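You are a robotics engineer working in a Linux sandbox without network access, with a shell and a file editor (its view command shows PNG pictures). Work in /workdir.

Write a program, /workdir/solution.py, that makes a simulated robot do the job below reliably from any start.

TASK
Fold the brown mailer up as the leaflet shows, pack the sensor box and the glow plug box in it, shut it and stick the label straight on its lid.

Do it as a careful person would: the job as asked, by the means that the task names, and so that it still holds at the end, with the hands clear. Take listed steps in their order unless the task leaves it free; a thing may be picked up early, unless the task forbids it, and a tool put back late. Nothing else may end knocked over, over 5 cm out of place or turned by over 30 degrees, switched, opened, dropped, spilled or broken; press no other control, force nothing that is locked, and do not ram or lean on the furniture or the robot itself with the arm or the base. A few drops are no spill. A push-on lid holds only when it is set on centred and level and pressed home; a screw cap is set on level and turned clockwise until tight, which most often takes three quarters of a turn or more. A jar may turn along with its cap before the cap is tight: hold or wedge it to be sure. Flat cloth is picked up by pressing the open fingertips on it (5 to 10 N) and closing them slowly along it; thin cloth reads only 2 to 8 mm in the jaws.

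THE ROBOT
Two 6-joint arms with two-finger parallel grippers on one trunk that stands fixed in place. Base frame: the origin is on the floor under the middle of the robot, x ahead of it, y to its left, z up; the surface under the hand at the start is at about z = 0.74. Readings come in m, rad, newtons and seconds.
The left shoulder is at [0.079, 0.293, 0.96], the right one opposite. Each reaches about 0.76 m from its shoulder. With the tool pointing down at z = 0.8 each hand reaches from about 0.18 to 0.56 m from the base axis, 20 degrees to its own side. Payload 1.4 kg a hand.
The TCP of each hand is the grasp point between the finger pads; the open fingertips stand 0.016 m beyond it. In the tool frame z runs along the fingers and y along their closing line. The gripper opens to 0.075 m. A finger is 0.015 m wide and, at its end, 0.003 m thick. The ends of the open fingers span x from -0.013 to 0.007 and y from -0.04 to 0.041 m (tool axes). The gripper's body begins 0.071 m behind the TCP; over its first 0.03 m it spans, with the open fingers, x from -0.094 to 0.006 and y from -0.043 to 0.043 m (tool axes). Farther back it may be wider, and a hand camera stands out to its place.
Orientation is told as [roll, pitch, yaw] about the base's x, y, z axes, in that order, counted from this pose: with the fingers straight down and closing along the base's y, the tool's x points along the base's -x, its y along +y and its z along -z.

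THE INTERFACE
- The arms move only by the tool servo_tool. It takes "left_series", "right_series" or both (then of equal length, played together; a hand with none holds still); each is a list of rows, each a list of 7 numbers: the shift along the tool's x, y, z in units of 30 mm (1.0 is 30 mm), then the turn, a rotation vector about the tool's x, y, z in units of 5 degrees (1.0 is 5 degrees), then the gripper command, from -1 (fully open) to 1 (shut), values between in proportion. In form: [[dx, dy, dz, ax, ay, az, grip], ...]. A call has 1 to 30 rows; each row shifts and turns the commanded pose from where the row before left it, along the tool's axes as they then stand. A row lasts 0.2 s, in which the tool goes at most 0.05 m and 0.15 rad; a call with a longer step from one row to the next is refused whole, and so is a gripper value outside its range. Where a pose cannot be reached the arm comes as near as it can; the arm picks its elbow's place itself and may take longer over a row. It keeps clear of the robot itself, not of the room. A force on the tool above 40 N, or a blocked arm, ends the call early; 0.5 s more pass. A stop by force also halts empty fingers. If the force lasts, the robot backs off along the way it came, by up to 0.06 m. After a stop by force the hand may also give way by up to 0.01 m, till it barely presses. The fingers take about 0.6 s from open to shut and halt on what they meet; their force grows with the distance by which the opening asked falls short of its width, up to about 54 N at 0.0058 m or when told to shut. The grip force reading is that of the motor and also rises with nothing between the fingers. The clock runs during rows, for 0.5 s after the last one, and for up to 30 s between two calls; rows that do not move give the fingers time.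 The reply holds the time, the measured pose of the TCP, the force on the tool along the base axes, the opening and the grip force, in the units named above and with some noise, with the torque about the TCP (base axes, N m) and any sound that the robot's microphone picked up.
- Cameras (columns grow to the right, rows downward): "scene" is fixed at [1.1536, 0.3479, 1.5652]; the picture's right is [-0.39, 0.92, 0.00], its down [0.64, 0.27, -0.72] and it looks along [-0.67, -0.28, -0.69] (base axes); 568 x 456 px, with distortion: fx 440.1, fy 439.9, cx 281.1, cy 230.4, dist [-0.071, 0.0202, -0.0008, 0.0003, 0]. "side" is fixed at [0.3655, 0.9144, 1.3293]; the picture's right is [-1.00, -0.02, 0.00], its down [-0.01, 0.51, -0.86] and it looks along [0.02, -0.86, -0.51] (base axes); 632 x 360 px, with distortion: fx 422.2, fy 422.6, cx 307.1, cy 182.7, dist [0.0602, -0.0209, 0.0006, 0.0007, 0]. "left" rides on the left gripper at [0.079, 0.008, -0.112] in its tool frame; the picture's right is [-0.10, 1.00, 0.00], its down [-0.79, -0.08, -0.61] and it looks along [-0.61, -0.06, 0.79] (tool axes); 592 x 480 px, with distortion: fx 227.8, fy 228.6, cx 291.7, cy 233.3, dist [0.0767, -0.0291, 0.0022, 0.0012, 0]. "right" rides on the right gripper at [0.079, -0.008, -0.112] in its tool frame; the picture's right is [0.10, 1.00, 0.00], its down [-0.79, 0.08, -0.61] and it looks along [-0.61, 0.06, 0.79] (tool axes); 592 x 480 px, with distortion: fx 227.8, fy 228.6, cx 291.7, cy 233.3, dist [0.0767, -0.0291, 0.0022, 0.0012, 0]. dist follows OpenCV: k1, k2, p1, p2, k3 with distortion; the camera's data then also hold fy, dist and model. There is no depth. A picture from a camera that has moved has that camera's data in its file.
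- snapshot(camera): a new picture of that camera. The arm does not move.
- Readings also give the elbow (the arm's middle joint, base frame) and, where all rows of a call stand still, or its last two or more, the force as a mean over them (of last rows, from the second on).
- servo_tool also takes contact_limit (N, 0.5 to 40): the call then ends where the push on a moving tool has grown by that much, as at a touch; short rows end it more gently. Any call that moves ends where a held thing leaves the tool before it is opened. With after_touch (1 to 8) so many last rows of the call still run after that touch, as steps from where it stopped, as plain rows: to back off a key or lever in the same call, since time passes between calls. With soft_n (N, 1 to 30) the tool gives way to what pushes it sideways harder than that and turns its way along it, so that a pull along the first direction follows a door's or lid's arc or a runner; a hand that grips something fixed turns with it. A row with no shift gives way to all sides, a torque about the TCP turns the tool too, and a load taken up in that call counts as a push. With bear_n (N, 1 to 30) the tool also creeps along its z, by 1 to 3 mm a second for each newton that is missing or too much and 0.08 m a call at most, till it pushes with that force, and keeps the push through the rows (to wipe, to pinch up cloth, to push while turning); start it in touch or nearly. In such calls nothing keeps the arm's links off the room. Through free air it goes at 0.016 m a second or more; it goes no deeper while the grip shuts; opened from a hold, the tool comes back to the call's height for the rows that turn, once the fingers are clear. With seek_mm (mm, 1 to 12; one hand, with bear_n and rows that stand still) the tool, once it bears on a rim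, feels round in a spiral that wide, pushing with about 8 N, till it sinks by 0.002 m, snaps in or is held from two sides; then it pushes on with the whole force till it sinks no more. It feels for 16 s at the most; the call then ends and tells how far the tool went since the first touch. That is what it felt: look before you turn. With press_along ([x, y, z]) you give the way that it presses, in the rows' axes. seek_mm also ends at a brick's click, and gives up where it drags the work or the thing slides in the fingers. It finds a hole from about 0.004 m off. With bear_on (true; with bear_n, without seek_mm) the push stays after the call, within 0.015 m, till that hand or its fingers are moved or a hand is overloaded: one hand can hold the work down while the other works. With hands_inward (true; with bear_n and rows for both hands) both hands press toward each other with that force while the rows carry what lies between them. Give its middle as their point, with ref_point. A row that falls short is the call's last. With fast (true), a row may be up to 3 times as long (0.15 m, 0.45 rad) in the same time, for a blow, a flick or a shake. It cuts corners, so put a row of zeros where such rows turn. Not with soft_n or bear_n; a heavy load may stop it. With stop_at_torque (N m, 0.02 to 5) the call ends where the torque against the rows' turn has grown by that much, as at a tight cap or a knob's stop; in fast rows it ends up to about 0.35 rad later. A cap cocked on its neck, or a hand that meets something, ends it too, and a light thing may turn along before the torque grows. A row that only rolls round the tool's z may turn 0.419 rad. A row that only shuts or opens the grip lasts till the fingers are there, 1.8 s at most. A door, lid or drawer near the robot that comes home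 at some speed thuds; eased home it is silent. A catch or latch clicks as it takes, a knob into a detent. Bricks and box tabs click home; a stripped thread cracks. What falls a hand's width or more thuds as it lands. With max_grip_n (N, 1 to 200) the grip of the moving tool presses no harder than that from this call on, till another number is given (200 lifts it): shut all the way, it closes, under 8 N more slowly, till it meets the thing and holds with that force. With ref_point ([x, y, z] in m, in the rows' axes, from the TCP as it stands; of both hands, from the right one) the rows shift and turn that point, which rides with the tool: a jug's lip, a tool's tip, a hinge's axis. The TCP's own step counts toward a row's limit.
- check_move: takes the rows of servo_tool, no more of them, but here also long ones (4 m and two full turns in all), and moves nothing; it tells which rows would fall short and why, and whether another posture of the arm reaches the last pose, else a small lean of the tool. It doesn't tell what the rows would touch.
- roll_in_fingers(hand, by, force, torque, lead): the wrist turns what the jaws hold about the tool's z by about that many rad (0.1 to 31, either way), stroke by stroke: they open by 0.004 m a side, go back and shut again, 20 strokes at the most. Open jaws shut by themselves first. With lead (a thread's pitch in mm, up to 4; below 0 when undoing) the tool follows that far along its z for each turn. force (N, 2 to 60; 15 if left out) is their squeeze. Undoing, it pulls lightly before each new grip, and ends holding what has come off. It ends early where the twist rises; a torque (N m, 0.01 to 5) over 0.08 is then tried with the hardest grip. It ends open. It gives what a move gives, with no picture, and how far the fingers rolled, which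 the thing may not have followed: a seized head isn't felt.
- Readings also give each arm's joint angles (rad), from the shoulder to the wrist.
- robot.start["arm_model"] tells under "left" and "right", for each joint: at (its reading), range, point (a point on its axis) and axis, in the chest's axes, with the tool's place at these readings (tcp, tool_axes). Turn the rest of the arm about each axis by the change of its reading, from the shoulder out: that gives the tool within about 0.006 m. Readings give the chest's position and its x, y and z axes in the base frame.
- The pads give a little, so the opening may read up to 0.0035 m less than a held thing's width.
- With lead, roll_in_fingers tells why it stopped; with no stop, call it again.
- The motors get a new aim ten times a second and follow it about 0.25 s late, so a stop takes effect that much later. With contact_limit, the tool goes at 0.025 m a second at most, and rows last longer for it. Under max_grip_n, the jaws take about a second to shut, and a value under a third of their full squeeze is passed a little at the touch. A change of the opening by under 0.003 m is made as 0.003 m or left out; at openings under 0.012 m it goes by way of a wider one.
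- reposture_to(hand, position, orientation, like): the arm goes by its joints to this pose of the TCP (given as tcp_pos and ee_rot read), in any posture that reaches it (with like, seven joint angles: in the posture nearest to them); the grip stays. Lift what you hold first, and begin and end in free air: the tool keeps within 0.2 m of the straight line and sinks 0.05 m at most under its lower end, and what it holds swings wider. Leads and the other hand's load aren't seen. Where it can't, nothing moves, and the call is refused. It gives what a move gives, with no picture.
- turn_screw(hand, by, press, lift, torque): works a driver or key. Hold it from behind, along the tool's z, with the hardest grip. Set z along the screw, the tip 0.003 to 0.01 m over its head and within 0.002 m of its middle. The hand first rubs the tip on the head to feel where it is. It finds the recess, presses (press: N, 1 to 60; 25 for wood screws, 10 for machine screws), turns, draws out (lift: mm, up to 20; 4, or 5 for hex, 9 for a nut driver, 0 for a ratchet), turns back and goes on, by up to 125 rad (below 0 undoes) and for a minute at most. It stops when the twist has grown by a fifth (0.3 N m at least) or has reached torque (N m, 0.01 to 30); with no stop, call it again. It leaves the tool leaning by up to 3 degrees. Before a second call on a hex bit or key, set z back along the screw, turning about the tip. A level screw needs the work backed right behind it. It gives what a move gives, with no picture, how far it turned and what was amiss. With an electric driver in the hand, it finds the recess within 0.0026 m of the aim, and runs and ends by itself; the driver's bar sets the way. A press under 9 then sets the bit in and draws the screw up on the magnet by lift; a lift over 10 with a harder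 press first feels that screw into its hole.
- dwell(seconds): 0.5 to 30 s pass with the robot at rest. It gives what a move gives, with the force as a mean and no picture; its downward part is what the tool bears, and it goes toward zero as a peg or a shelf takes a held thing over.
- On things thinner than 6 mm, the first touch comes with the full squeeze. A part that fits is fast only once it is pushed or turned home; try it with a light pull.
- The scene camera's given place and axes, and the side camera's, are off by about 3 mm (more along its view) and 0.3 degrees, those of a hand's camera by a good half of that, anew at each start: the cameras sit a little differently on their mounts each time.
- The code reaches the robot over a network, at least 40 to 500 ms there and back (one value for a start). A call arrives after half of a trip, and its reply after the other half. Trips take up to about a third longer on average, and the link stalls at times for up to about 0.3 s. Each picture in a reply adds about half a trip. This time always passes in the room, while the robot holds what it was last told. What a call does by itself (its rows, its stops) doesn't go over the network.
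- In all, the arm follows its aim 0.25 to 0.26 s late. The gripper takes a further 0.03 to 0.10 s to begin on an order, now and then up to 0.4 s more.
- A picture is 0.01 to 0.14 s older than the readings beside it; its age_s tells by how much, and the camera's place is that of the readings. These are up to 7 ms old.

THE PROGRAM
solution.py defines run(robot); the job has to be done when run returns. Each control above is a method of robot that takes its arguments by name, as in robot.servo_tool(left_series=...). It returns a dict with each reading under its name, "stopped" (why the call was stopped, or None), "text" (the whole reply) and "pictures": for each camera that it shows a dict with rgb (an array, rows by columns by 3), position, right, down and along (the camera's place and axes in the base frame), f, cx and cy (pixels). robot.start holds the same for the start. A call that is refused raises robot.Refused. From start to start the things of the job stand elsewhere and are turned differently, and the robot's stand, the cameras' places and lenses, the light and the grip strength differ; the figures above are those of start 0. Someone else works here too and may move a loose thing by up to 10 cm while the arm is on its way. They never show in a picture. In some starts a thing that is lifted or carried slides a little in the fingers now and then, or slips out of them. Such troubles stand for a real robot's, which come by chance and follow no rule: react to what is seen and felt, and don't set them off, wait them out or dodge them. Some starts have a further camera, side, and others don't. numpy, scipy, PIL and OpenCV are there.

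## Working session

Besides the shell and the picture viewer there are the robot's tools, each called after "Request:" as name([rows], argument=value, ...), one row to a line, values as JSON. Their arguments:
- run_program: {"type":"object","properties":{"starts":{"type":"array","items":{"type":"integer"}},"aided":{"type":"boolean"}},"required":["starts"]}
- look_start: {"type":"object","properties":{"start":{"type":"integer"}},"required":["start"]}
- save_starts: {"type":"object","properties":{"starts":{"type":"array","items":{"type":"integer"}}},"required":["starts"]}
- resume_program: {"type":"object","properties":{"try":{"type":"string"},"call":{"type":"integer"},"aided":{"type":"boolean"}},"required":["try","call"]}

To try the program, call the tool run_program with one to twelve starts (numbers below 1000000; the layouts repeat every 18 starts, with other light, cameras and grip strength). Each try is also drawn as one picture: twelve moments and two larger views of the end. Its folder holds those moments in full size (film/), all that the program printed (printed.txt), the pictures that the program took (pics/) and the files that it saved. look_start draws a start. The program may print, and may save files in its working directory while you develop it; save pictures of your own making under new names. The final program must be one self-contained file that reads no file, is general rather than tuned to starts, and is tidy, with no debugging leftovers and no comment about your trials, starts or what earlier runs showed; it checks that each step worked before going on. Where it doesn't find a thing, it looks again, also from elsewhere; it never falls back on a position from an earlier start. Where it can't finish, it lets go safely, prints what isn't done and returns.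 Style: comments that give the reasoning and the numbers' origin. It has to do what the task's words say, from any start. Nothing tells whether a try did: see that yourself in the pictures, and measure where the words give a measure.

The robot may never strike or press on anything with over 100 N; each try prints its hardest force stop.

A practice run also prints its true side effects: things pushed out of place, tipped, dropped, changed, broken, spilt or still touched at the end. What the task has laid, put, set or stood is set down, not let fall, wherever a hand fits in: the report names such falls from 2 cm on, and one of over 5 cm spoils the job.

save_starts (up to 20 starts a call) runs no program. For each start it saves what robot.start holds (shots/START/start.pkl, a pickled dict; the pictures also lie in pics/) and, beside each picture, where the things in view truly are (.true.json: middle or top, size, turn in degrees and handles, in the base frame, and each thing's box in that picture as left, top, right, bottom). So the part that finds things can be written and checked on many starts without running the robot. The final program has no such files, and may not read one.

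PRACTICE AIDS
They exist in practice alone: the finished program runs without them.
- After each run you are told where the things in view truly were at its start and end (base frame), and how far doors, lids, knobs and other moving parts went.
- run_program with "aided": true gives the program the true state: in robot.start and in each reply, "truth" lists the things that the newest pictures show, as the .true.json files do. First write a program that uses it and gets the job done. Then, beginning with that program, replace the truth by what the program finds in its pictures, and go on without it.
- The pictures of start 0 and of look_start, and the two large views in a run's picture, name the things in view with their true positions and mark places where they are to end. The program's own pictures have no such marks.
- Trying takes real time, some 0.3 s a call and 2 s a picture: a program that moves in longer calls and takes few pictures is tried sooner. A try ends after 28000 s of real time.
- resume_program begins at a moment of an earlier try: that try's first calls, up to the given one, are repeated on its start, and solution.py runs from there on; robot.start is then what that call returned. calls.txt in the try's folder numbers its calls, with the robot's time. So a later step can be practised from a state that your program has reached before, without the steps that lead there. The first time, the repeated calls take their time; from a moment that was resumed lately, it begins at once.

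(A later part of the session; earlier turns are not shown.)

View /workdir/runs/070_start114/film.png

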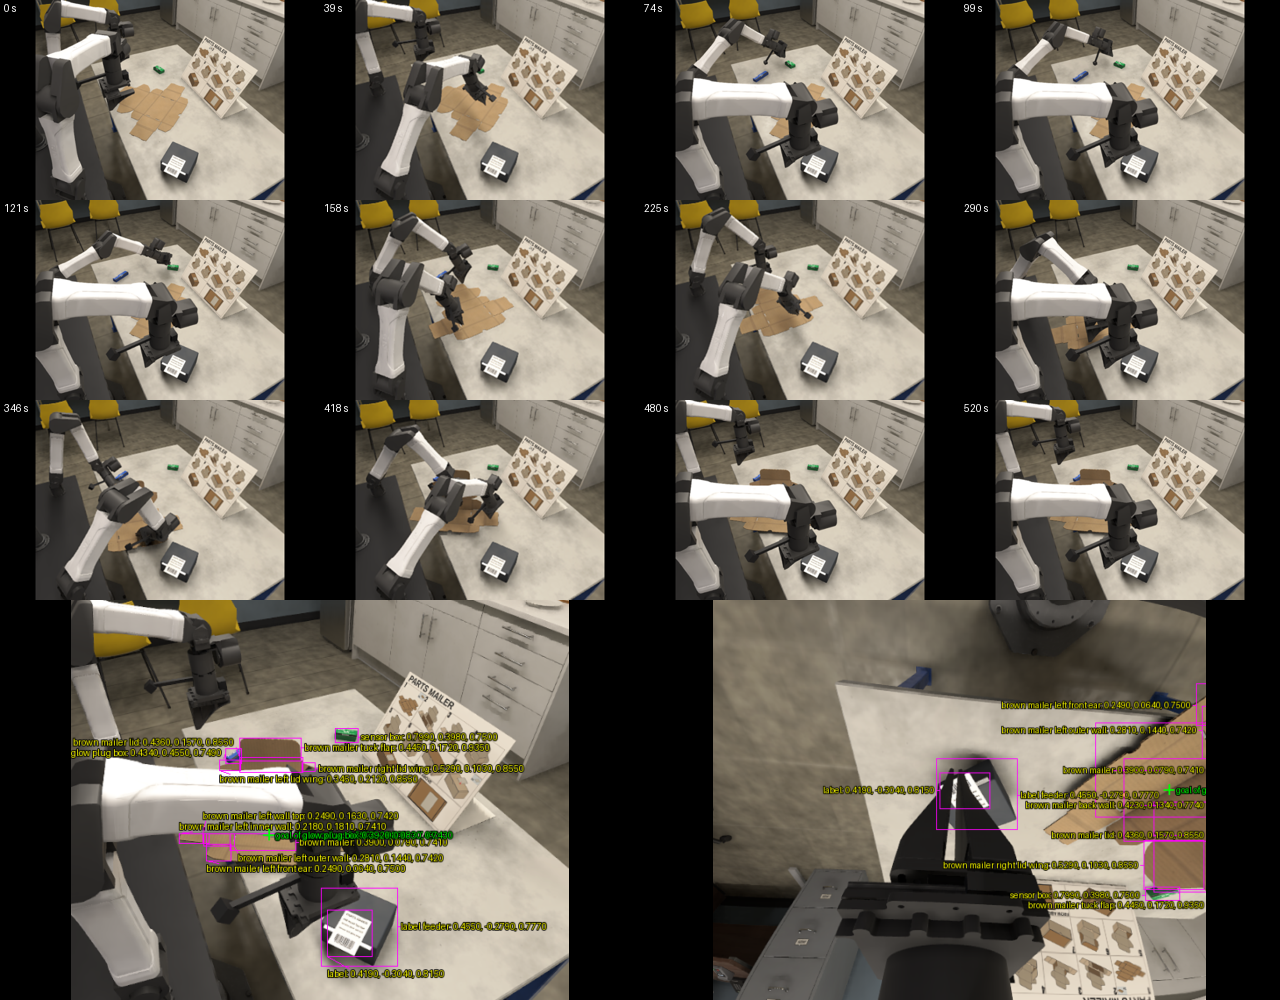

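```bash
cd /workdir && cat src/10_base.py src/20_kin.py src/25_shape.py src/50_rig.py
```

```text
from contextlib import suppress
from functools import partial, reduce
from itertools import dropwhile

import cv2
import numpy as np
from scipy.ndimage import map_coordinates
from scipy.spatial.transform import Rotation

HANDS = ("left", "right")
OTHER = {"left": "right", "right": "left"}
TABLE = 0.740                      # height of the table top, from the robot's description
X, Y, Z = np.eye(3)
DOWN = np.diag([-1.0, 1.0, -1.0])  # tool axes at roll = pitch = yaw = 0
rad, deg, inverse = np.radians, np.degrees, np.linalg.inv


class Failed(Exception):
    """A step could not be done; the text says which."""


class Blocked(Failed):
    """An arm cannot get where it has to go."""


class Moved(Failed):
    """A thing is no longer where the hand set out for."""


# ------------------------------------------------------------------ geometry

def unit(v):
    v = np.asarray(v, float)
    return v / np.maximum(np.linalg.norm(v, axis=-1, keepdims=True), 1e-12)


def turn(w):
    """Rotation matrix of a rotation vector."""
    return cv2.Rodrigues(np.asarray(w, float))[0]


def turn_of(R):
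    """Rotation vector of a rotation matrix."""
    return Rotation.from_matrix(R).as_rotvec()


def pose(p=(0, 0, 0), R=None):
    T = np.eye(4)
    T[:3, 3] = p
    if R is not None:
        T[:3, :3] = R
    return T


def about(point, w):
    """The rigid motion that turns by the rotation vector w about a point."""
    R = turn(w)
    return pose(point - R @ point, R)


def apply(T, P):
    """Points moved by a pose, or rows of points by a stack of poses."""
    return np.asarray(P, float) @ np.swapaxes(T[..., :3, :3], -1, -2) + (T[:3, 3] if T.ndim == 2 else T[:, None, :3, 3])


def shifted(T, d):
    return pose(T[:3, 3] + d, T[:3, :3])


def between(A, B, t):
    """The pose a share t of the way from A to B."""
    R = A[:3, :3] @ turn(t * turn_of(A[:3, :3].T @ B[:3, :3]))
    return pose(A[:3, 3] + t * (B[:3, 3] - A[:3, 3]), R)


def gap(A, B):
    """Distance and angle between two poses."""
    return np.linalg.norm(A[:3, 3] - B[:3, 3]), np.linalg.norm(turn_of(A[:3, :3].T @ B[:3, :3]))


def heading(a):
    return np.array([np.cos(a), np.sin(a), 0.0])


def wrap(a, period=2 * np.pi):
    return (a + period / 2) % period - period / 2


def grid_of(*axes):
    return np.stack(np.meshgrid(*axes), -1).reshape(-1, len(axes))


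def mm(*v):
    return np.array(v, float) / 1000


# ------------------------------------------------------------------ kinematics

JOINTS = [0, 1, 3, 4, 5, 6]        # the third of the seven listed joints is fixed
TIP = pose([0, 0, 0.016])          # fingertips in the tool frame; all hand poses below are of this point
LINK_KG = np.array([0, 1.2, 0.8, 0.4, 0.35, 0.8])   # rough masses, only to give the sag its shape

# What separates an arm's readings from where it truly is, with the spread expected of each term:
# joint zero errors, tilt and shift of the arm's foot, sag of joints 2 to 5 per N m of gravity
# load, and the seat of the hand camera (turn, shift).
ARM_SPREAD = np.r_[[0.012, 0.025, 0.03, 0.045, 0.03, 0.03], [0.02, 0.02, 0.001], [0.005] * 3,
                   [0.001, 0.003, 0.015, 0.015], [0.004] * 3, [0.0018] * 3]
NO_ERROR = np.zeros(len(ARM_SPREAD))


class Chain:
    """One arm as a chain of six turning joints, from robot.start["arm_model"].

    Joint angles and poses may come in stacks, so that many can be judged at once.
    """

    def __init__(self, model, chest):
        self.at = np.array(model["at"])[JOINTS]
        self.range = np.array(model["range"])[JOINTS]
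        self.point = np.array(model["point"])[JOINTS] + chest
        self.axis = unit(np.array(model["axis"])[JOINTS])
        self.skew = np.cross(np.eye(3), self.axis[:, None])
        axes = Rotation.from_matrix(np.array(model["tool_axes"]).T).as_matrix()
        self.tool = pose(np.array(model["tcp"]) + chest, axes) @ TIP
        self.rest_load = self.load(self.at)
        # With the upper arm upright and all else level and ahead, the links' lengths can be read off.
        T, points, _ = self.links(rad([0, 0, 90, 0, 90, 0]))
        self.mirror = np.array([1, np.sign(self.axis[0, 2]), 1])
        self.shoulder, self.upper, self.fore = points[1] - points[0], points[2] - points[1], points[3] - points[2]
        self.wrist = points[4, 0] - points[3, 0]
        self.hub = apply(inverse(T), points[3] + self.wrist * X)     # where the last two axes cross

    def links(self, q):
        """Fingertip pose, and a point and the direction of each joint's axis."""
        a = (q - self.at)[..., None, None]
        steps = np.zeros(q.shape + (4, 4))
        steps[..., :3, :3] = np.eye(3) + np.sin(a) * self.skew + (1 - np.cos(a)) * (self.skew @ self.skew)
        steps[..., :3, 3] = self.point - (steps[..., :3, :3] @ self.point[..., None])[..., 0]
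        steps[..., 3, 3] = 1
        for i in range(1, 6):
            steps[..., i, :, :] = steps[..., i - 1, :, :] @ steps[..., i, :, :]
        R = steps[..., :3, :3]
        points = (R @ self.point[..., None])[..., 0] + steps[..., :3, 3]
        return steps[..., 5, :, :] @ self.tool, points, (R @ self.axis[..., None])[..., 0]

    def load(self, q):
        """Gravity's torque on each joint."""
        T, points, axes = self.links(q)
        centres = np.vstack([points[1:], apply(T, [-0.044, 0, -0.135])])
        moment = np.cumsum((LINK_KG[:, None] * centres)[::-1], 0)[::-1]
        lever = moment - np.cumsum(LINK_KG[::-1])[::-1, None] * points
        return 9.8 * (axes[:, 1] * lever[:, 0] - axes[:, 0] * lever[:, 1])

    def offsets(self, q, error):
        sag = np.r_[0, error[12:16], 0] * (self.load(q) - self.rest_load)
        return error[:6] + sag

    def foot(self, error):
        return shifted(about(self.point[0], error[6:9]), error[9:12])

    def tip(self, q, error=None):
        """Fingertip pose at joint readings q: as read, or the true one if the errors are given."""
        if error is None:
            return self.links(q)[0]
        return self.foot(error) @ self.links(q + self.offsets(q, error))[0]

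    def jacobian(self, q):
        T, points, axes = self.links(q)
        return np.swapaxes(np.concatenate([np.cross(axes, T[..., None, :3, 3] - points), axes], -1), -1, -2)

    def angles(self, T):
        """The joint angles of a faultless arm for a fingertip pose; NaN beyond its length."""
        hub = (T[..., :3, :3] @ self.hub + T[..., :3, 3] - self.point[0]) * self.mirror
        x, z = T[..., :3, 0] * self.mirror, T[..., :3, 2] * self.mirror
        out = unit(hub * [1, 1, 0])
        pitch = wrap(np.arctan2(-z[..., 2], (z * out).sum(-1)) - np.pi / 2) + np.pi / 2
        r = (hub * out).sum(-1) - self.shoulder[0] - self.wrist * np.cos(pitch)
        h = hub[..., 2] - self.shoulder[2] + self.wrist * np.sin(pitch)
        a, b, c = np.linalg.norm(self.upper), np.linalg.norm(self.fore), np.hypot(r, h)
        cosine = (a * a + c * c - b * b) / (2 * a * c)
        lift = np.arctan2(r, h) - np.arccos(np.where(np.abs(cosine) < 0.995, cosine, np.nan))
        fore = np.arctan2(a * np.cos(lift) - h, r - a * np.sin(lift)) + np.arctan2(self.fore[2], self.fore[0])
        x0 = -out * np.sin(pitch)[..., None] - Z * np.cos(pitch)[..., None]
        return np.stack([np.arctan2(hub[..., 1], hub[..., 0]), lift, fore - lift + np.pi / 2, pitch - fore,
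                         np.arccos((z * np.cross(Z, out)).sum(-1)),
                         np.arctan2((np.cross(x0, x) * z).sum(-1), (x0 * x).sum(-1))], -1)

    def solve(self, T, error):
        """The joint readings at which the fingertips truly have this pose."""
        q = self.angles(inverse(self.foot(error)) @ T)
        return q - self.offsets(q - error[:6], error)

    def margin(self, q):
        """Radians left to the nearest joint end; negative for what cannot be reached."""
        return np.nan_to_num(np.minimum(q - self.range[:, 0], self.range[:, 1] - q).min(-1), nan=-1.0)


# ------------------------------------------------------------------ the robot's shape

def _hand_balls():
    """Balls (x, y, z, radius in mm, from the fingertips) that fill a hand with its fingers shut.

    The outline was measured in pictures that one hand took of the other.
    """
    balls = [(2, 0, -5, 5), (-1, 0, -17, 9), (-1, 0, -33, 12), (-20, 0, -33, 10), (-38, 0, -50, 11)]
    balls += [(x, y, -55, 13) for x in (-1, -20) for y in (-7, 7)]                       # fingers
    balls += [(x, y, -83, 17) for x in (-80, -55, -28, -3) for y in (-31, -10, 10, 31)]  # slide plate
    balls += [(x, y, -66, 10) for x in (-86, -65) for y in (-14, 14)] + [(-82, 0, -110, 17)]
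    balls += [(-44, 0, z, 31) for z in (-120, -145, -170)]                               # wrist
    balls += [(x, 0, -137, 7) for x in (0, 20, 40, 60)] + [(86, 0, -136, 19)]            # camera on its stalk
    return np.array(balls, float) / 1000


HAND_BALLS = _hand_balls()
FINGER_BALLS = 9
LINK_RADIUS = 0.034


def block(frame, low, high):
    """An obstacle: a box between two corners in a frame."""
    return inverse(frame), np.array(low, float), np.array(high, float)


BEAM = block(np.eye(4), [-0.08, -0.435, 0.807], [0.163, 0.435, 0.857])     # the trunk's cross beam
TABLE_TOP = block(np.eye(4), [-1, -1, 0], [2, 1, TABLE])
NO_LOAD = np.zeros((0, 4))


def arm_balls(chain, q, width, load=NO_LOAD):
    """Centres and radii of balls that fill an arm from the elbow on, at true joint angles q."""
    T, points, axes = chain.links(q)
    fingers, spread = HAND_BALLS[:FINGER_BALLS], np.array([0, width / 2, 0, 0])
    hand = np.vstack([fingers + spread, fingers - spread, HAND_BALLS[FINGER_BALLS:], load])
    hub = T[..., :3, :3] @ chain.hub + T[..., :3, 3]
    elbow, wrist, out = points[..., 2, :], points[..., 3, :], unit(points[..., 4, :] - hub)
    arm = [elbow + t * (wrist - elbow) for t in np.linspace(0, 1, 9)]
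    arm += [hub + out * d for d in (0, 0.03, 0.055)] + [(hub + wrist) / 2]
    return np.concatenate([apply(T, hand[:, :3]), np.stack(arm, -2)], -2), np.r_[hand[:, 3], [LINK_RADIUS] * len(arm)]


def apart(a, b):
    """The gap between two arms' balls; the robot's own guard wants 14 mm more round the thick links."""
    distance = np.linalg.norm(a[0][..., :, None, :] - b[0][..., None, :, :], axis=-1)
    first, second = (radii + 0.014 * (radii == LINK_RADIUS) for _, radii in (a, b))
    return (distance - first[:, None] - second).min((-1, -2))


def clearance(balls, blocks):
    """The gap between a set of balls and the nearest of some obstacles."""
    least = np.ones(balls[0].shape[:-2])
    for back, low, high in blocks:
        centres = apply(back, balls[0])
        outside = np.maximum(low - centres, centres - high)
        distance = np.linalg.norm(np.maximum(outside, 0), axis=-1) + np.minimum(outside.max(-1), 0)
        least = np.minimum(least, (distance - balls[1]).min(-1))
    return least


# ------------------------------------------------------------------ moving the arms

FULL_OPENING = 0.075
ROWS_PER_CALL, ROW_TIME = 30, 0.2
# Ways round things, shortest first: how far the hand rises, draws back toward its shoulder and steps aside.
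DETOURS = sorted(((rise, back, aside) for rise in (0, 0.025, 0.05, 0.1, 0.18, 0.25) for back in (0, 0.05, 0.11)
                  for aside in (0, 0.06, 0.14)), key=lambda way: np.dot(way, [1, 1.2, 1.4]))
# Friction keeps each joint this far behind its aim (rad), so the aim is led by as much.
LAG = np.array([0.003, 0.012, 0.010, 0.006, 0.006, 0.006])
# N m per rad between a joint and its aim, from pressing on the table and reading the force.
STIFFNESS = np.array([80.0, 80.0, 80.0, 10.0, 10.0, 10.0])
# Rad per N m between a motor and its link: pressed on the table, the tips read 3 to 8 mm too low.
FLEX = np.array([0.0005, 0.0007, 0.0005, 0.008, 0.010, 0.010])


def tool(point, to_camera, lean=0.0, toward=None):
    """A fingertip pose. Upright, the fingers point down and the camera stands out along to_camera;
    from there the wrist is leant by `lean` degrees toward the level direction `toward`."""
    x = unit([to_camera[0], to_camera[1], 0])
    R = np.array([x, np.cross(-Z, x), -Z]).T
    if lean:
        R = turn(rad(lean) * np.cross(Z, unit(x if toward is None else toward))) @ R
    return pose(point, R)


class Aim:
    """A waypoint: the fingertips' pose, the opening (None keeps it), and the force and torque
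    that they are to put on the work there."""

    def __init__(self, at, width=None, force=(0, 0, 0), torque=(0, 0, 0)):
        self.at, self.width, self.push = at, width, np.r_[force, torque].astype(float)

    def within(self, frame):
        R = frame[:3, :3]
        return Aim(frame @ self.at, self.width, R @ self.push[:3], R @ self.push[3:])

    def moved(self, d):
        return Aim(shifted(self.at, d), self.width)

    def pushing(self, force):
        return Aim(self.at, self.width, force)


class Arm:
    """What is known of one arm's command; the rows of servo_tool are steps from the last one."""

    def __init__(self, chain, joints):
        self.chain, self.width = chain, FULL_OPENING
        self.load = NO_LOAD                 # balls that fill what the hand carries
        self.restart(joints)

    def restart(self, joints):
        self.q = joints.copy()              # where the joints are meant to be
        self.push = np.zeros(6)
        self.lead = np.zeros(6)             # against friction
        self.late = False
        self.aim = self.chain.tip(joints)   # the pose that the robot has been given

    @property
    def knot(self):
        return np.r_[self.q, self.push, self.width]

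    def wound(self, knot):
        """The joint aims that make the soft joints deliver a knot's force."""
        return knot[:6] + self.chain.jacobian(knot[:6]).T @ knot[6:12] * (1 / STIFFNESS + FLEX)

    def bend(self):
        """How much farther the motors have turned than the links, under the present force."""
        return self.chain.jacobian(self.q).T @ self.push * FLEX

    def row(self, knot):
        """The row that leads to a knot of a path: six joint positions, force, torque and opening."""
        self.lead = np.clip(self.lead + 2 * (knot[:6] - self.q), -LAG, LAG)
        self.q, self.push, self.width = knot[:6], knot[6:12], knot[12]
        aim = self.chain.tip(np.clip(self.wound(knot) + self.lead, *(self.chain.range + [0.004, -0.004]).T))
        # A row may not be longer than 0.05 m and 0.15 rad; what is left over goes into the next.
        length = max(np.divide(gap(self.aim @ inverse(TIP), aim @ inverse(TIP)), [0.045, 0.14]))
        self.late = length > 1
        aim = between(self.aim, aim, 1 / length) if self.late else aim
        step = TIP @ inverse(self.aim) @ aim @ inverse(TIP)
        self.aim = aim
        grip = np.clip(1 - 2 * self.width / FULL_OPENING, -1, 1)
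        return [*(step[:3, 3] / 0.03).tolist(), *(deg(turn_of(step[:3, :3])) / 5).tolist(), float(grip)]


class Rig:
    """The robot, moved in true base-frame poses of the fingertips."""

    def __init__(self, robot):
        self.robot, self.reading = robot, robot.start
        chest = np.array(self.reading["chest position"])
        self.chains = {hand: Chain(self.reading["arm_model"][hand], chest) for hand in HANDS}
        self.arms = {hand: Arm(self.chains[hand], self.joints(hand)) for hand in HANDS}
        self.tracker = Tracker(self.chains)
        self.clicks = 0
        self.fixed_cameras = [c for c in ("scene", "side") if c in robot.start["pictures"]]

    def joints(self, hand):
        return np.array(self.reading[hand + "_joint angles"])[JOINTS]

    def width(self, hand):
        return self.reading[hand + "_gripper_width"]

    def force(self, hand):
        return np.array(self.reading[hand + "_contact_force"])

    def tip(self, hand):
        """Where the fingertips are."""
        return self.chains[hand].tip(self.joints(hand) - self.arms[hand].bend(), self.tracker[hand])

    def goal(self, hand):
        """Where they were last sent."""
        return self.chains[hand].tip(self.arms[hand].q, self.tracker[hand])

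    def behind(self, hand):
        return (self.goal(hand) - self.tip(hand))[:3, 3]

    def pace(self, hand, aims, speed):
        """How many rows the way to each of some aims takes."""
        arm, counts = self.arms[hand], []
        last, width = Aim(self.goal(hand), None, *arm.push.reshape(2, 3)), arm.width
        for aim in aims:
            (distance, angle), newtons = gap(last.at, aim.at), np.linalg.norm((aim.push - last.push)[:3])
            distance = max(distance, newtons / 700)     # the arm gives about 700 N/m
            angle += 0.02 * newtons                     # and the wrist up to 0.02 rad/N
            opening = 0 if aim.width is None else aim.width - width
            rows = max(distance / (speed * ROW_TIME), angle / min(0.11, speed * ROW_TIME * 8), abs(opening) / 0.025)
            counts.append(max(1, int(np.ceil(rows - 1e-6))))
            last, width = aim, width + opening
        return counts

    def plan(self, hand, aims, counts):
        """Knots, a row apart, along straight lines through the aims."""
        arm, error = self.arms[hand], self.tracker[hand]
        knot, last, path = arm.knot, self.goal(hand), []
        for aim, rows in zip(aims, counts):
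            start, end = knot[6:], np.r_[aim.push, knot[12] if aim.width is None else aim.width]
            for share in np.arange(1, rows + 1) / rows:
                q = arm.chain.solve(between(last, aim.at, share), error)
                if arm.chain.margin(q) < 0:
                    raise Blocked(f"the {hand} hand cannot reach where it has to go")
                knot = np.r_[q, start + share * (end - start)]
                path.append(knot)
            last = aim.at
        return path

    def balls(self, hand, q=None, width=None):
        """Balls that fill an arm where it is meant to be, or at other joint readings."""
        arm, error = self.arms[hand], self.tracker[hand]
        q = (arm.q if q is None else q) + arm.chain.offsets(arm.q, error)
        centres, radii = arm_balls(arm.chain, q, arm.width if width is None else width, arm.load)
        return apply(arm.chain.foot(error), centres), radii

    def check_room(self, paths):
        balls = {hand: self.balls(hand, paths[hand][:, :6], paths[hand][:, 12].max()) if hand in paths
                 else self.balls(hand) for hand in HANDS}
        # The robot itself judges the poses that it is given, which lie up to 9 cm beyond a pressing hand.
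        given = [arm_balls(self.chains[hand], np.array([self.arms[hand].wound(knot) for knot in path]), path[:, 12].max())
                 for hand, path in paths.items()]
        if apart(*balls.values()).min() < 0.006 or min(clearance(b, [BEAM]).min() for b in [*balls.values(), *given]) < 0.002:
            raise Blocked("the arm would touch the robot")

    def play(self, paths, **options):
        """Runs joint paths of one or both arms together; tells whether they got to their ends."""
        paths = {hand: np.array(path) for hand, path in paths.items()}
        count = max(len(path) for path in paths.values())
        self.check_room(paths)
        rows = {hand: [self.arms[hand].row(knot) for knot in path] for hand, path in paths.items()}
        while any(self.arms[hand].late for hand in paths):
            count += 1
            for hand, path in paths.items():
                rows[hand].append(self.arms[hand].row(path[-1]))
        for first in range(0, count, ROWS_PER_CALL):
            series = {hand + "_series": rows[hand][first:first + ROWS_PER_CALL] for hand in paths}
            before = {hand: self.joints(hand) for hand in HANDS}
            self.reading = self.robot.servo_tool(**series, **options)
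            self.clicks += str(self.reading.get("heard")).count("click")
            short = [hand for hand in paths if any(key.startswith(hand + " hand out of reach") for key in self.reading)]
            if self.reading["stopped"] or short:
                # The robot has dropped the old command and goes on from where the arm stands.
                holds = {hand: [self.arms[hand].knot] for hand in HANDS if hand not in paths and self.arms[hand].push.any()}
                for hand in HANDS if self.reading["stopped"] else paths:
                    self.arms[hand].restart(self.joints(hand) if hand in paths else before[hand])
                if holds and self.reading["stopped"]:
                    self.play({hand: path * 3 for hand, path in holds.items()})
                return False
        return True

    def move(self, hand, aims, speed=0.15, **options):
        return self.move_both({hand: aims}, speed, **options)

    def move_both(self, ways, speed=0.15, **options):
        """Moves along straight lines; two hands pass their aims in step."""
        counts = np.max([self.pace(hand, aims, speed) for hand, aims in ways.items()], 0)
        return self.play({hand: self.plan(hand, aims, counts) for hand, aims in ways.items()}, **options)

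    def grip(self, hand, width, **options):
        self.play({hand: [np.r_[self.arms[hand].knot[:12], width]]}, **options)

    def correction(self, hand, axes):
        """The change of force, along the given axes, that would bring the fingertips to their goal."""
        J = self.chains[hand].jacobian(self.arms[hand].q)[:3]
        give = axes @ (J * (1 / STIFFNESS + FLEX)) @ J.T @ axes.T
        return np.linalg.solve(give, axes @ self.behind(hand)) @ axes

    def drive(self, hand, aims, step=0.014, axes=(X, Y, Z), limit=16.0, tolerance=0.003, tries=3, **options):
        """Follows a path against a load; tells whether the hand got to its end. The arm gives
        3 to 7 mm a newton, so after each short step the force is raised by what it fell behind."""
        arm, axes = self.arms[hand], np.array(axes)
        stops, last, width = [], self.goal(hand), arm.width
        for aim in aims:
            n = max(1, int(np.ceil(np.dot(gap(last, aim.at), [1, 0.05]) / step - 0.3)))
            new = width if aim.width is None else aim.width
            stops += [Aim(between(last, aim.at, t), width + t * (new - width)) for t in np.arange(1, n + 1) / n]
            last, width = aim.at, new
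        halts = 0
        for i, stop in enumerate(stops + (stops[-1:] or [Aim(last)]) * tries):
            if i >= len(stops) and np.linalg.norm(axes @ self.behind(hand)) < tolerance:
                return True
            force = arm.push[:3] + 0.9 * self.correction(hand, axes)
            halts += not self.move(hand, [stop.pushing(force * min(1, limit / (np.linalg.norm(force) + 1e-9)))], 0.1, **options)
            if halts > 2:
                raise Failed(f"the {hand} arm is held up")
        return np.linalg.norm(axes @ self.behind(hand)) < 2 * tolerance

    def travel(self, hand, aim, obstacles, room=0.015):
        """Goes through free air, joint by joint, by the first of some detours that keeps clear."""
        arm, chain, error = self.arms[hand], self.chains[hand], self.tracker[hand]
        width = arm.width if aim.width is None else aim.width
        ends = self.goal(hand), aim.at
        last = chain.solve(aim.at, error)
        if chain.margin(last) < 0:
            raise Blocked(f"the {hand} hand cannot reach where it has to go")
        other, best = self.balls(OTHER[hand]), (-room, None)
        for rise, back, aside in DETOURS:
            level = max(T[2, 3] for T in ends) + rise
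            stops = [chain.solve(shifted(T, Z * (level - T[2, 3]) - SIDE[hand] * aside * Y
                                         + back * unit((chain.point[0] - T[:3, 3]) * [1, 1, 0])), error)
                     for T in ends if rise or back or aside]
            if len(arm.load) and not np.isnan(stops).any():
                stops = self._level(chain, *(stops or [arm.q, last]))
            stops = [arm.q] + [np.clip(q, *(chain.range + [0.05, -0.05]).T) for q in stops if not np.isnan(q).any()] + [last]
            q = np.vstack([np.linspace(a, b, self._rows(chain, a, b) + 1)[1:] for a, b in zip(stops, stops[1:])])
            balls = self.balls(hand, np.vstack([arm.q, q]), max(width, arm.width))
            to_robot = np.minimum(clearance(balls, [BEAM]), apart(balls, other) - 0.012)
            if to_robot[1:].min() < 0.003:
                continue
            # Near its ends a way may be as tight as the ends themselves are.
            gaps = np.minimum(clearance(balls, obstacles), to_robot)
            slack = 0.002 * np.arange(len(gaps)) - 0.004
            allowed = np.minimum(room, np.minimum(gaps[0] + slack, gaps[-1] + slack[::-1]))
            best = max(best, ((gaps - allowed).min(), q), key=lambda pair: pair[0])
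            if best[0] >= 0:
                break
        q = best[1]
        if q is None:
            raise Blocked(f"the {hand} hand finds no free way")
        done = self.play({hand: np.c_[q, np.zeros((len(q), 6)), np.linspace(arm.width, width, len(q) + 1)[1:]]})
        # A stop leaves the robot's own command a little off ours. In free air the joints show by how much.
        if done and (np.abs(self.joints(hand) - arm.q) > 0.008 + 1.5 * LAG).any():
            arm.aim, arm.q = chain.tip(self.joints(hand) + arm.lead), self.joints(hand)
            self.play({hand: [np.r_[last, np.zeros(6), width]] * 2})
        return done

    @staticmethod
    def _level(chain, a, b):
        """Joint positions from a to b on which a load neither dips nor climbs out of its way."""
        poses = chain.tip(np.linspace(a, b, 5))
        poses[:, 2, 3] = np.linspace(*poses[[0, -1], 2, 3], 5)
        return chain.angles(poses)

    @staticmethod
    def _rows(chain, a, b):
        """Rows for a move between two joint positions, at 0.2 m and 0.6 rad a second at most."""
        poses = chain.tip(np.linspace(a, b, 7))
        return 1 + int(6 * max(max(np.divide(gap(A, B), [0.04, 0.12])) for A, B in zip(poses, poses[1:])))
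```

```bash
cd /workdir && cat src/60_aims.py src/70_watch.py
```

```text
# ------------------------------------------------------------------ hand poses
# All paths are written in mm for the mailer's right side and mirrored for its left.


def at(side, point, camera, lean=0, toward=0, width=0.0):
    """An aim in the mailer's frame; camera and toward are headings in degrees from its x."""
    flip = np.array([SIDE[side], 1, 1])
    return Aim(tool(flip * point / 1000, flip * heading(rad(camera)), lean, flip * heading(rad(toward))), width / 1000)


def on_panel(name, point, **angles):
    """Where a point of the flat blank (mm) lies in the mailer's frame, with creases at these angles."""
    point = np.array(point, float)
    while name != "floor":
        parent, hinge, axis, _ = PANELS[name]
        point = apply(about(hinge * 1000, axis * rad(angles.get(name.split()[-1], 0))), point)
        name = parent
    return point


def backed(aim, distance):
    """The aim drawn back along the fingers."""
    return aim.moved(-distance * aim.at[:3, 2])


# Where a flat flap is taken by its edge: middle of its crease, way out, length, camera's heading, lean toward it.
EDGES = {"front": ((40, -WALL_Y), -Y, FRONT_END - WALL_Y, 0, 0),
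         "tuck": ((35, TUCK_Y), Y, TUCK_END - TUCK_Y, 0, 0),
         "inner": ((INNER_X, -3), X, END_X - INNER_X, -90, 26)}


def stroke_aim(side, flap, tilt, width=75.0, newtons=0.0):
    """Open jaws astride a flat flap, tilted about the fingertip that presses behind its crease."""
    crease, out, length, camera, lean = EDGES[flap]
    pivot = np.r_[crease, CARD * 1000] - out * 0.65 * (75 - length)
    flip = np.array([SIDE[side], 1, 1])
    upright = at(side, pivot + out * width / 2 + 7 * np.sin(rad(lean)) * Z, camera, lean, camera).at
    tilted = about(flip * pivot / 1000, rad(tilt) * np.cross(flip * out, Z)) @ upright
    force = -newtons * (Z + flip * out * (0.08 + tilt / 220))
    return Aim(tilted, width / 1000, force, np.cross(flip * pivot / 1000 - tilted[:3, 3], force))


def front_aim(angle, r):
    return at("right", on_panel("front", (30, -WALL_Y - r, -2.5), front=angle), 185, np.interp(angle, [20, 120, 165], [48, 66, 60]), -82)


def back_aim(angle, lid, x, y, camera=-44, lean=49, toward=48):
    return at("left", on_panel("tuck", (x, y, -3), back=angle, lid=lid, tuck=8 * (y > TUCK_Y)), camera, lean, toward)


# The finger's way under the tuck and down the rising lid and back wall, as arguments of back_aim.
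BACK_START = (0, 0, 80, 290)
BACK = [(0, 0, 65, 274), (4, 3, 62, 272), (10, 8, 60, 262), (18, 12, 58, 212), (30, 14, 58, 200),
        (41, 14, 58, 168, -55, 51, 56), (47, 8, 56, 132, -65, 52, 62), (53, 0, 54, 109, -70, 52, 65),
        (70, 0, 52, 107, -70, 51, 65), (90, 0, 50, 107, -75, 46, 68), (115, 0, 48, 107, -70, 38, 70),
        (140, 0, 45, 108, -60, 32, 70), (158, 0, 45, 105, -60, 30, 70)]
# Where the other hand pins the floor meanwhile, leaning out of the rising wall's way.
BACK_PIN = at("left", (0, -32, 2.8), -15, 49, -110, 6)
FRONT_PIN = at("right", (0, 22, 2.8), 180, 8, -175, 10)


def front_grasp(side, wall, x=-44, lean=32, width=None):
    """Jaws across the front wall, 22 mm below its rim, the wrist leaning away from the given side."""
    aim = at(side, (x, -WALL_Y, 46), 180, lean, 180)
    return Aim(about(mm(0, -WALL_Y, 1.4), X * rad(90 - wall)) @ aim.at, width and width / 1000)


def ear_aim(side, wall, angle, lean, off=4, height=16):
    way = {"front": [(-125, 50, -35), (-105, 50, -15), (-100, 50, -15), (-95, 56, -25), (-85, 57, -12)],
           "back": [(-50, 55, 35), (-80, 55, 0), (-90, 55, -10), (-120, 50, -30), (-135, 52, -45)]}[wall]
    point = on_panel(f"right {wall} ear", (130, (WALL_Y + height) * (1 if wall == "back" else -1), -off), ear=angle, **{wall: lean})
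    return at(side, point, *(np.interp(angle, [-35, 0, 45, 90, 140], column) for column in np.transpose(way)))


def roll_aim(side, x, z, lean, width, back=20, y=-10):
    """Jaws across a side wall, with the inner fingertip at x, z."""
    aim = at(side, (x, y, z), -90, np.hypot(lean, back), deg(np.arctan2(-back, lean)), width)
    across = aim.at[:3, 1]
    return aim.moved(across * np.sign(across[0]) * SIDE[side] * width / 2000)


# The way of the inner fingertip over a side wall: x, z, lean outward, opening, lean to the front, y.
ROLL_UP = [(245, 5, 50, 0, 10, -15), (210, 5, 50, 0, 10, -20), (182, 22, 50, 0, 12, -20), (160, 55, 46, 0, 18, -15),
           (130, 82, 42, 10, 25, -10), (100, 91, 40, 36, 30, -5), (78, 91, 36, 46, 33, 0)]
ROLL_AGAIN = [(120, 97, 50, 74, 25, -5), (70, 100, 46, 72, 30, 0), (50, 94, 42, 62, 34, 0)]
ROLL_DOWN = [(62, 76, 27, 44, 34, 0), (60, 58, 16, 42, 33, 2), (64, 45, 6, 36, 32, 4), (73, 38, 0, 25, 32, 5)]


def side_grasp(side, z, width=None, lean=32):
    """Jaws across a side wall, the wrist leaning to the front to keep clear of the lid."""
    aim = at(side, (90, 5 - (z - 30) * np.tan(rad(32)) + 0.3 * (lean - 32), z), -90, lean, -90)
    return Aim(aim.at, width and width / 1000)


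def clamp_aim(hand, wall):
    return front_grasp(OTHER[hand], 89) if wall == "front" else side_grasp(hand, 42)


def box_grasp(flip=1, lean=0, width=None):
    """Jaws across a box's width, in a frame under its middle."""
    return Aim(tool(0.007 * Z, flip * X, lean), width)


# Where the boxes are let go: y, and a tilt that keeps the wrist off the standing lid.
BERTHS = {"glow plug box": (2, 8), "sensor box": (24, 17)}


def berth_aim(name, lean=0):
    y, tilt = BERTHS[name]
    return box_grasp(-1, lean).within(pose(mm(-9, y, 2.8) + BOXES[name][1] / 2 * np.sin(rad(tilt)) * Z, turn(X * rad(tilt))))


def spread_aim(share):
    """The jaws opening from beside the back wall, the hind finger nearly staying where it is."""
    return at("right", (-9, 33 - 13 * share, 12), 180, 12, -90, 46 * share)


def lid_frame(lid, tuck):
    """Takes the mailer's frame along with a tuck that was upright."""
    return about(mm(0, WALL_Y, 1.4 + LID_Y - WALL_Y), X * rad(lid)) @ about(mm(0, WALL_Y, 1.4 + TUCK_Y - WALL_Y), X * rad(tuck))


def tuck_grasp(side, lid, tuck, width=None):
    """Jaws across the tuck, 22 mm from its crease, the wrist leaning out to the side."""
    return Aim(lid_frame(lid, tuck) @ at(side, (42, WALL_Y, 195), 0, 50, 0).at, width and width / 1000)


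def wing_aim(side, lid, x, ahead, width):
    """Jaws across the lid's plane, the front fingertip at x and so many mm ahead of that plane."""
    aim = at(side, (x, WALL_Y - ahead, 127), -13, 70, -13, width)
    across = aim.at[:3, 1] * np.sign(aim.at[1, 1])
    return Aim(lid_frame(lid, 0) @ shifted(aim.at, across * width / 2000), aim.width)


WING = [(125, 16, 56), (114, 33, 58), (99, 43, 60), (80, 43, 58), (60, 38, 50), (46, 32, 42)]


def rim_aim(side):
    """Shut fingertips on a side wall's top, the hand leaning out of the lid's way."""
    return at(side, (91, -5, 71), -120, 35, -15, 3)


def tuck_aim(lid, tuck, r=42, width=74, off=3):
    """Jaws astride the tuck's crease: the front fingertip r mm along the tuck, the hind finger behind the lid."""
    axes = turn(X * rad(max(0, lid - 12))) @ at("right", Z, 0, np.interp(lid, [10, 60], [42, 10])).at[:3, :3]
    tip = on_panel("tuck", (15, TUCK_Y + r, -off), back=90, lid=lid, tuck=tuck)
    return Aim(pose((tip + axes[:, 1] * np.sign(axes[1, 1]) * width / 2) / 1000, axes), width / 1000)


# The tuck passes inside the front wall only when bent by 107 degrees, with the lid at about 56.
TUCK_IN = [(8, 108, 42, 50), (36, 117, 41, 44), (56, 116, 34, 37), (69, 112, 26, 29)]


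def lid_press(y, z, lean, width, newtons):
    """The hind fingertip on the lid while the front one lets the tuck go."""
    aim = at("right", (15, y, z), 0, lean, -78, width)
    return aim.moved(-aim.at[:3, 1] * np.sign(aim.at[1, 1]) * width / 2000).pushing(-newtons * Z)


LID_DOWN = [lid_press(-27, 100, 20, 40, 6), lid_press(-32, 72, 12, 44, 11)]


def label_aim(y, z, pitch, swing, flip, width=None):
    """Jaws over and under the label's near end, in its frame; swing turns the hand in the label's plane."""
    level = np.array([flip * X, -flip * Z, Y]).T
    return Aim(pose(mm(0, y, z), turn(-X * rad(pitch)) @ turn(Z * rad(swing)) @ level), width and width / 1000)


LABEL_SEAT = pose(mm(20, 0, 69))   # the label's frame on the shut lid, as on the leaflet's last picture


def label_path(swing, flip):
    """The way down, on which the label's far end meets the lid first, and the open jaws' way out from under its near end."""
    down = [label_aim(y, z, 45, swing, flip) for y, z in ((-6, 72), (-6, 53), (-18, 34), (-23, 17))]
    out = [label_aim(y, z, 45, swing, flip, 14) for y, z in ((-19, 21), (-32, 26), (-58, 36))]
    return [[aim.within(LABEL_SEAT) for aim in part] for part in (down, out)]


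def label_press(hand, y):
    """Both fingertips on the laid label, side by side across it."""
    return at(hand, (20 * SIDE[hand], y, 68), -90, 10, -90, 30)


LABEL_PINS = [at("left", (-20, 22, 68), camera, lean, toward) for lean in (25, 38, 50) for toward in (20, 50) for camera in (0, 40, -40)]


# ------------------------------------------------------------------ looking about

NEARBY = grid_of(*[np.arange(-0.12, 0.13, 0.03)] * 2, rad(np.arange(-45, 46, 15)))    # someone may move a thing by 10 cm
INSIDE = grid_of(np.arange(-0.045, 0.05, 0.015), np.arange(-0.036, 0.04, 0.012), rad(np.arange(-90, 90, 15)))
# Poses of the left hand over the blank's middle that turn each joint well: place, camera's heading, lean, its heading.
CALIBRATION = [(mm(0, 40, 150), 180, 0, 0), (mm(20, 40, 110), 130, 35, 130), (mm(0, 70, 120), 80, 20, 160),
               (mm(40, 80, 110), 160, 45, 75), (mm(-30, 40, 110), 220, 35, 120), (mm(0, 120, 100), 170, 25, -110)]
RESTS = {hand: Aim(tool([0.30, -0.33 * SIDE[hand], 0.95], -X)) for hand in HANDS}      # out of the way, before each shoulder


class Watcher(Rig):
    """Knows where everything is, and moves the hands between those things."""

    def __init__(self, robot):
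        super().__init__(robot)
        self.things = {}        # blocks of what stands on the table beside the mailer
        self.packed = {}        # boxes in the mailer: x, y, yaw in its frame
        self.clamped = None     # (hand, wall) while a hand holds the mailer by a wall
        self.off_table = []     # blocks of the air beyond the table's near and left edge
        self.let_go_at = None   # where a box last left the hand
        self.tints = {}         # how bright and warm the table looks to each camera

    def trace(self, *a, **k):
        pass

    def view(self, camera, picture=None):
        """Takes a picture and works out what the robot and the other things hide in it."""
        picture = picture or self.robot.snapshot(camera=camera)["pictures"][camera]
        arm = self.arms.get(camera)
        view = View(camera, picture, self.joints(camera), arm.bend(), np.linalg.norm(arm.push[:3])) if arm else View(camera, picture)
        self.tracker.place(view)
        balls = []
        for hand in HANDS:
            q = self.joints(hand) - self.arms[hand].bend()
            centres, radii = self.balls(hand, q, self.width(hand))
            points = self.chains[hand].links(q)[1]
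            balls += [(centres, radii + (0.002 if hand == camera else 0.007)), (np.linspace(points[0], points[2], 10), np.full(10, 0.055))]
        view.hide_robot(*(np.concatenate(part) for part in zip(*balls)))
        view.hide(self.things.values())
        if camera not in self.tints:
            table = grid_of(np.arange(0.3, 0.6, 0.01), np.arange(-0.45, 0.45, 0.01), [TABLE])
            uv = view.project(table)
            light, warmth = (view.pick(image, uv[view.shows(table, uv)]) for image in (view.light, view.warmth))
            lit = np.percentile(light, 70)
            self.tints[camera] = lit, np.median(warmth[light >= lit])
        view.balance(*self.tints[camera])
        return view

    def angle(self, crease):
        return self.tracker.angle(crease)

    def placed(self, aims):
        return [aim.within(self.tracker.frame) for aim in aims]

    def obstacles(self):
        return panel_blocks(self.tracker["mailer"]) + list(self.things.values())

    def comfort(self, hand, poses, width, obstacles, room=0.025, push=None, frames=None):
        """1 or more where a hand can well take a pose, and push there; 0 or less where it cannot.

        With the mailer's frame for each pose, the forearm also has to clear the lid."""
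        chain = self.chains[hand]
        q = chain.angles(poses)
        balls = arm_balls(chain, np.nan_to_num(q), width or 0)
        q = q - self.tracker[hand][:6]
        # At 35 degrees the elbow has 5 mm of reach left, at 60 degrees 30 mm.
        scores = [chain.margin(q) / 0.35, (np.nan_to_num(deg(q[:, 2])) - 35) / 25,
                  clearance(balls, [BEAM]) / 0.03, clearance(balls, obstacles) / room]
        if frames is not None and self.angle("back") > 45:
            lid = panel_blocks(self.tracker["mailer"], ("lid", "tuck", "left wing", "right wing"))
            lid = [(back @ self.tracker.frame @ inverse(frames), low, high) for back, low, high in lid]
            scores.append(0.5 + clearance((balls[0][:, balls[1] == LINK_RADIUS], LINK_RADIUS), lid) / 0.016)
        if push is not None:
            q = q + (push[:, None] @ chain.jacobian(q))[:, 0] * (1 / STIFFNESS + FLEX)
            scores.append(clearance(arm_balls(chain, np.nan_to_num(q), width or 0), [BEAM]) / 0.025)
        return np.min(scores, 0)

    def reach(self, hand, aim):
        """Travels to an aim in the base frame; an idle other hand makes way if it has to."""
        obstacles = self.obstacles() + [TABLE_TOP]
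        try:
            return self.travel(hand, aim, obstacles)
        except Blocked:
            if self.arms[OTHER[hand]].push.any():
                raise
            self.travel(OTHER[hand], RESTS[OTHER[hand]], obstacles)
            return self.travel(hand, aim, obstacles)

    def park(self, hand):
        if gap(self.goal(hand), RESTS[hand].at)[0] > 0.02:
            self.reach(hand, RESTS[hand])

    def park_both(self):
        for hand in HANDS:
            with suppress(Failed):
                self.park(hand)

    def withdraw(self):
        """Takes both hands off the work, from wherever a step has ended."""
        self.clamped = None
        for hand in sorted(HANDS, key=lambda hand: np.linalg.norm(self.arms[hand].push)):
            arm = self.arms[hand]
            if clearance(self.balls(hand), self.obstacles() + [TABLE_TOP]) > 0.015 and not arm.push.any():
                continue
            with suppress(Failed):
                self.play({hand: [np.r_[self.joints(hand) - arm.bend(), np.zeros(6), arm.width]] * 4})
                arm.load = NO_LOAD
                self.grip(hand, min(FULL_OPENING, self.width(hand) + 0.012), max_grip_n=200)
            for way in (-0.06 * self.goal(hand)[:3, 2], 0.06 * Z):
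                with suppress(Failed):
                    self.move(hand, [Aim(self.goal(hand)).moved(way)], 0.08)
                    break

    def peer(self, hand, target, bearings, rises, distance):
        """Brings a hand's camera to that distance from a point, from the roomiest of these directions (degrees)."""
        chain, poses = self.chains[hand], []
        # The fingers fill the picture from 32 degrees off their own direction on; 15 is the middle of the rest.
        seat = pose(mm(79, -8 * SIDE[hand], -128), turn(-rad(15) * Y))
        for bearing in rad(bearings):
            for rise in rad(rises):
                out = np.cos(rise) * heading(bearing) + np.sin(rise) * Z
                camera = tool(target + distance * out, heading(bearing), 90 - deg(rise))
                poses += [camera @ pose(R=turn(Z * roll)) @ inverse(seat) for roll in rad(np.arange(0, 360, 20))]
        q = np.nan_to_num(chain.angles(np.array(poses)))
        score = np.minimum(self.comfort(hand, np.array(poses), 0, self.obstacles() + [TABLE_TOP], 0.04),
                           apart(arm_balls(chain, q, 0), self.balls(OTHER[hand])) / 0.06)
        best = np.argmax(np.minimum(score, 1) - 0.03 * np.abs(q - self.arms[hand].q).sum(1))
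        if score[best] < 0.5:
            return False
        try:
            return self.reach(hand, Aim(poses[best], 0))
        except Failed:
            return False

    # -------------------------------------------------------------- the mailer

    def views(self, *cameras):
        return [self.view(camera) for camera in (*self.fixed_cameras, *(cameras or HANDS))]

    def glance(self, hand):
        """A picture from where a hand has just come to; the other cameras help if the mailer is not as expected."""
        self.tracker.loosen(0.0015, 1)
        if self.tracker.follow([self.view(hand)], enough=0.7) <= 0.7:
            self.tracker.loosen(0.005, 2.5)
            if self.tracker.follow(self.views(), self.tracker["mailer"][:3] + NEARBY) <= POOR_FIT:
                raise Moved("the mailer is not where it was")

    def look(self):
        """Brings the mailer's model up to date, looking again from elsewhere while any of it is in doubt.

        Returns the last pictures."""
        self.tracker.loosen(0.004, 2.5)
        for tries in range(5):
            views = self.views()
            fit = self.tracker.follow(views, self.tracker["mailer"][:3] + NEARBY if tries < 2 else HAUNTS["mailer"])
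            panel = next((crease for crease in CREASES if self.tracker.doubt(crease) > SURE), "floor")
            self.trace(f"look {fit:.2f} {panel}")
            if fit > (0.68 if tries < 2 else POOR_FIT) and (panel == "floor" or tries >= 2):
                return views
            if fit <= POOR_FIT:
                self.withdraw()
                self.tracker.loosen(0.01, 7)
                if tries == 0:
                    self.park_both()
                    continue
            frames = self.tracker.frames
            target = apply(frames[NAMES.index(panel)], OUTLINES[panel].mean(0))
            free = sorted((hand for hand in HANDS if not self.arms[hand].push.any()), key=lambda hand: (hand in panel) == tries % 2)
            rises = (35, 50) if tries % 2 else (60, 78)
            bearings = [b for b in range(0, 360, 30) if panel_hits(
                frames, target + 0.3 * heading(rad(b)) + 0.3 * np.tan(rad(rises[0])) * Z, target[None]).min() > -0.005]
            any(self.peer(hand, target, bearings or [180], rises, 0.24 if fit > POOR_FIT else 0.4) for hand in free)
        raise Failed("the mailer cannot be made out")

    def calibrate(self, hand):
        """Pictures of the flat blank from six postures show the arm's errors to about 1 mm. Returns them."""
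        chain, flip, views = self.chains[hand], np.array([1, -SIDE[hand], 1]), []
        for offset, camera, lean, toward in CALIBRATION:
            # Where a pose over the blank is too tight, one nearer to the arm's own ground does as well.
            middles = np.linspace(self.tracker.frame[:3, 3], flip * [0.37, 0.12, TABLE + 0.02], 8)
            poses = np.array([tool(m + flip * offset, flip * heading(rad(camera)), lean, flip * heading(rad(toward))) for m in middles])
            with suppress(Failed):
                self.reach(hand, Aim(poses[np.argmax(self.comfort(hand, poses, 0, self.obstacles(), 0.04).clip(max=0.7))], 0))
                views.append(self.view(hand))
                self.tracker.follow(views[-1:])
        self.park(hand)
        return views

    # -------------------------------------------------------------- the other things

    def measure_table(self, views):
        """Finds the table's near left corner. Beyond its edges, a blue leg could pass for a box."""
        xs, ys = np.arange(0.6, 0.1, -0.005), np.arange(-0.4, 0.9, 0.005)
        cells, votes = grid_of(xs, ys, [TABLE]), 0
        for view in views:
            uv = view.project(cells)
            votes = votes + view.shows(cells, uv) * view.pick(table_top(view), uv)
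        near, left, _ = cells[np.argmax(votes.reshape(len(ys), -1).cumsum(0).cumsum(1))]
        self.trace(f"table {near:.3f} {left:.3f}")
        self.off_table = [block(pose(TABLE * Z), [-1, -1, -0.01], [near, 1, 0.025]), block(pose(TABLE * Z), [-1, left, -0.01], [1, 2, 0.025])]

    def spot(self, name, views, places):
        """The frame of a thing on the table, if the pictures show it."""
        others = panel_blocks(self.tracker["mailer"]) + self.off_table + [thing for key, thing in self.things.items() if key != name]
        for view in views:
            view.hide(others)
        return SHAPES[name].find(views, places)

    def spot_on_mailer(self, name, views, height, screens):
        """The x, y, yaw in the mailer's frame of a thing at that height over its floor, if the pictures show it."""
        for view in views:
            view.hide(panel_blocks(self.tracker["mailer"], screens) + [self.things["easel"]])
        frame = SHAPES[name].find(views, INSIDE, shifted(self.tracker.frame, (height - TABLE) * Z))
        place = None if frame is None else place_of(inverse(self.tracker.frame) @ frame)
        return place if place is not None and np.all(np.abs(place[:2]) < mm(65, 45)) else None

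    def seek(self, name, hand, notice, views=None):
        """Takes pictures until notice finds a thing in them: from here, from above where it should be, and all round."""
        if notice(views or self.views(hand)):
            return
        low, high = HAUNTS[name].min(0), HAUNTS[name].max(0)
        last = inverse(self.things[name][0])[:3, 3] if name in self.things else self.let_go_at
        likely = [] if last is None else [(last, (50, 70))]
        if name in BOXES and self.angle("left outer") > 60:
            likely += [(self.tracker.frame[:3, 3], (76, 86))]
        around = [(np.r_[(low + (high - low) * [x, y, 0])[:2], TABLE], (40, 55, 70)) for x in (0.3, 0.65) for y in (0.5, 0.8, 0.2)]
        for targets in (likely, around):
            # Glare and what stands in the way change with the side that one looks from.
            for bearings in ((150, 180, 210), (30, 60, 90, 120), (240, 270, 300, 330)):
                for target, rises in targets:
                    if self.peer(hand, target, bearings, rises, 0.3) and notice(self.views(hand)):
                        return
        raise Failed(f"the {name} is nowhere to be seen")

    def notice_box(self, name, views):
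        place = self.spot_on_mailer(name, views, CARD, CREASES) if self.angle("left outer") > 60 else None
        if place is not None:
            self.packed[name] = place
            self.things.pop(name, None)
            return True
        frame = self.spot(name, views, HAUNTS[name])
        if frame is not None:
            self.things[name] = SHAPES[name].block(frame)
        return frame is not None

    def notice_label(self, views):
        """Finds the feeder, and on one of its four sides the label."""
        feeder = self.spot("feeder", views, HAUNTS["feeder"])
        frames = [inverse(self.things["feeder"][0])] if "feeder" in self.things else []
        if feeder is not None:
            frames += [feeder @ pose(R=turn(Z * a)) @ LABEL_ON_FEEDER for a in rad([0, 90, 180, 270])]
        label = SHAPES["label"].find(views, np.array([place_of(frame) for frame in frames]), pose(0.075 * Z)) if frames else None
        if label is not None:
            self.things["feeder"] = block(label, mm(-62, -42, -75), mm(62, 105, 12))
        return label is not None

    def notice_easel(self, views):
        frame = self.spot("easel", views, HAUNTS["easel"])
        if frame is not None:
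            self.things["easel"] = block(frame @ SHAPES["easel"].seat, mm(0, -210, -150), mm(10, 210, 150))
        return frame is not None

    def find_box(self, name, views=None):
        self.seek(name, "left", partial(self.notice_box, name), views)

    def find_label(self, views=None):
        self.seek("feeder", "right", self.notice_label, views)

    def review(self):
        """Looks at what a step has left: the mailer, a box that was let go, and boxes that have been moved."""
        views = self.look()
        for name in BOXES:
            if name in self.things:
                last = inverse(self.things[name][0])
                frame = self.spot(name, views, HAUNTS[name][np.linalg.norm(HAUNTS[name][:, :2] - last[:2, 3], axis=1) < 0.13])
                if frame is not None and gap(frame, last)[0] > 0.04:     # half hidden, a box may seem 3 cm off
                    self.things[name] = SHAPES[name].block(frame)
            elif name not in self.packed:
                self.find_box(name, views)

    def survey(self):
        """Finds everything on the table, in the first pictures and with the hands drawn aside, and calibrates the arms."""
        self.tracker.locked = set(CREASES)
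        self.tracker.expect_place(HAUNTS["mailer"].mean(0), 0.1)
        views = [self.view(camera, picture) for camera, picture in self.robot.start["pictures"].items()]
        self.park_both()
        views += self.views()
        # The hands' cameras are some degrees off as yet, so the fixed ones are asked first.
        fixed = [view for view in views if view.camera not in HANDS]
        if all(self.tracker.follow(some, HAUNTS["mailer"], 0.6) <= 0.6 for some in (fixed, views)):
            self.look()
        views = [view for view in views if view.camera not in HANDS or self.tracker.follow([view]) > POOR_FIT]
        self.seek("easel", "right", self.notice_easel, views)
        self.notice_label(views)
        self.park_both()
        left_views, right_views = (self.calibrate(hand) for hand in HANDS)
        for view in views + left_views + right_views:
            self.tracker.place(view)
        self.measure_table(views + left_views + right_views)
        self.find_label(views)
        for name in BOXES:
            self.find_box(name, views + left_views)
        self.tracker.locked = set()
```

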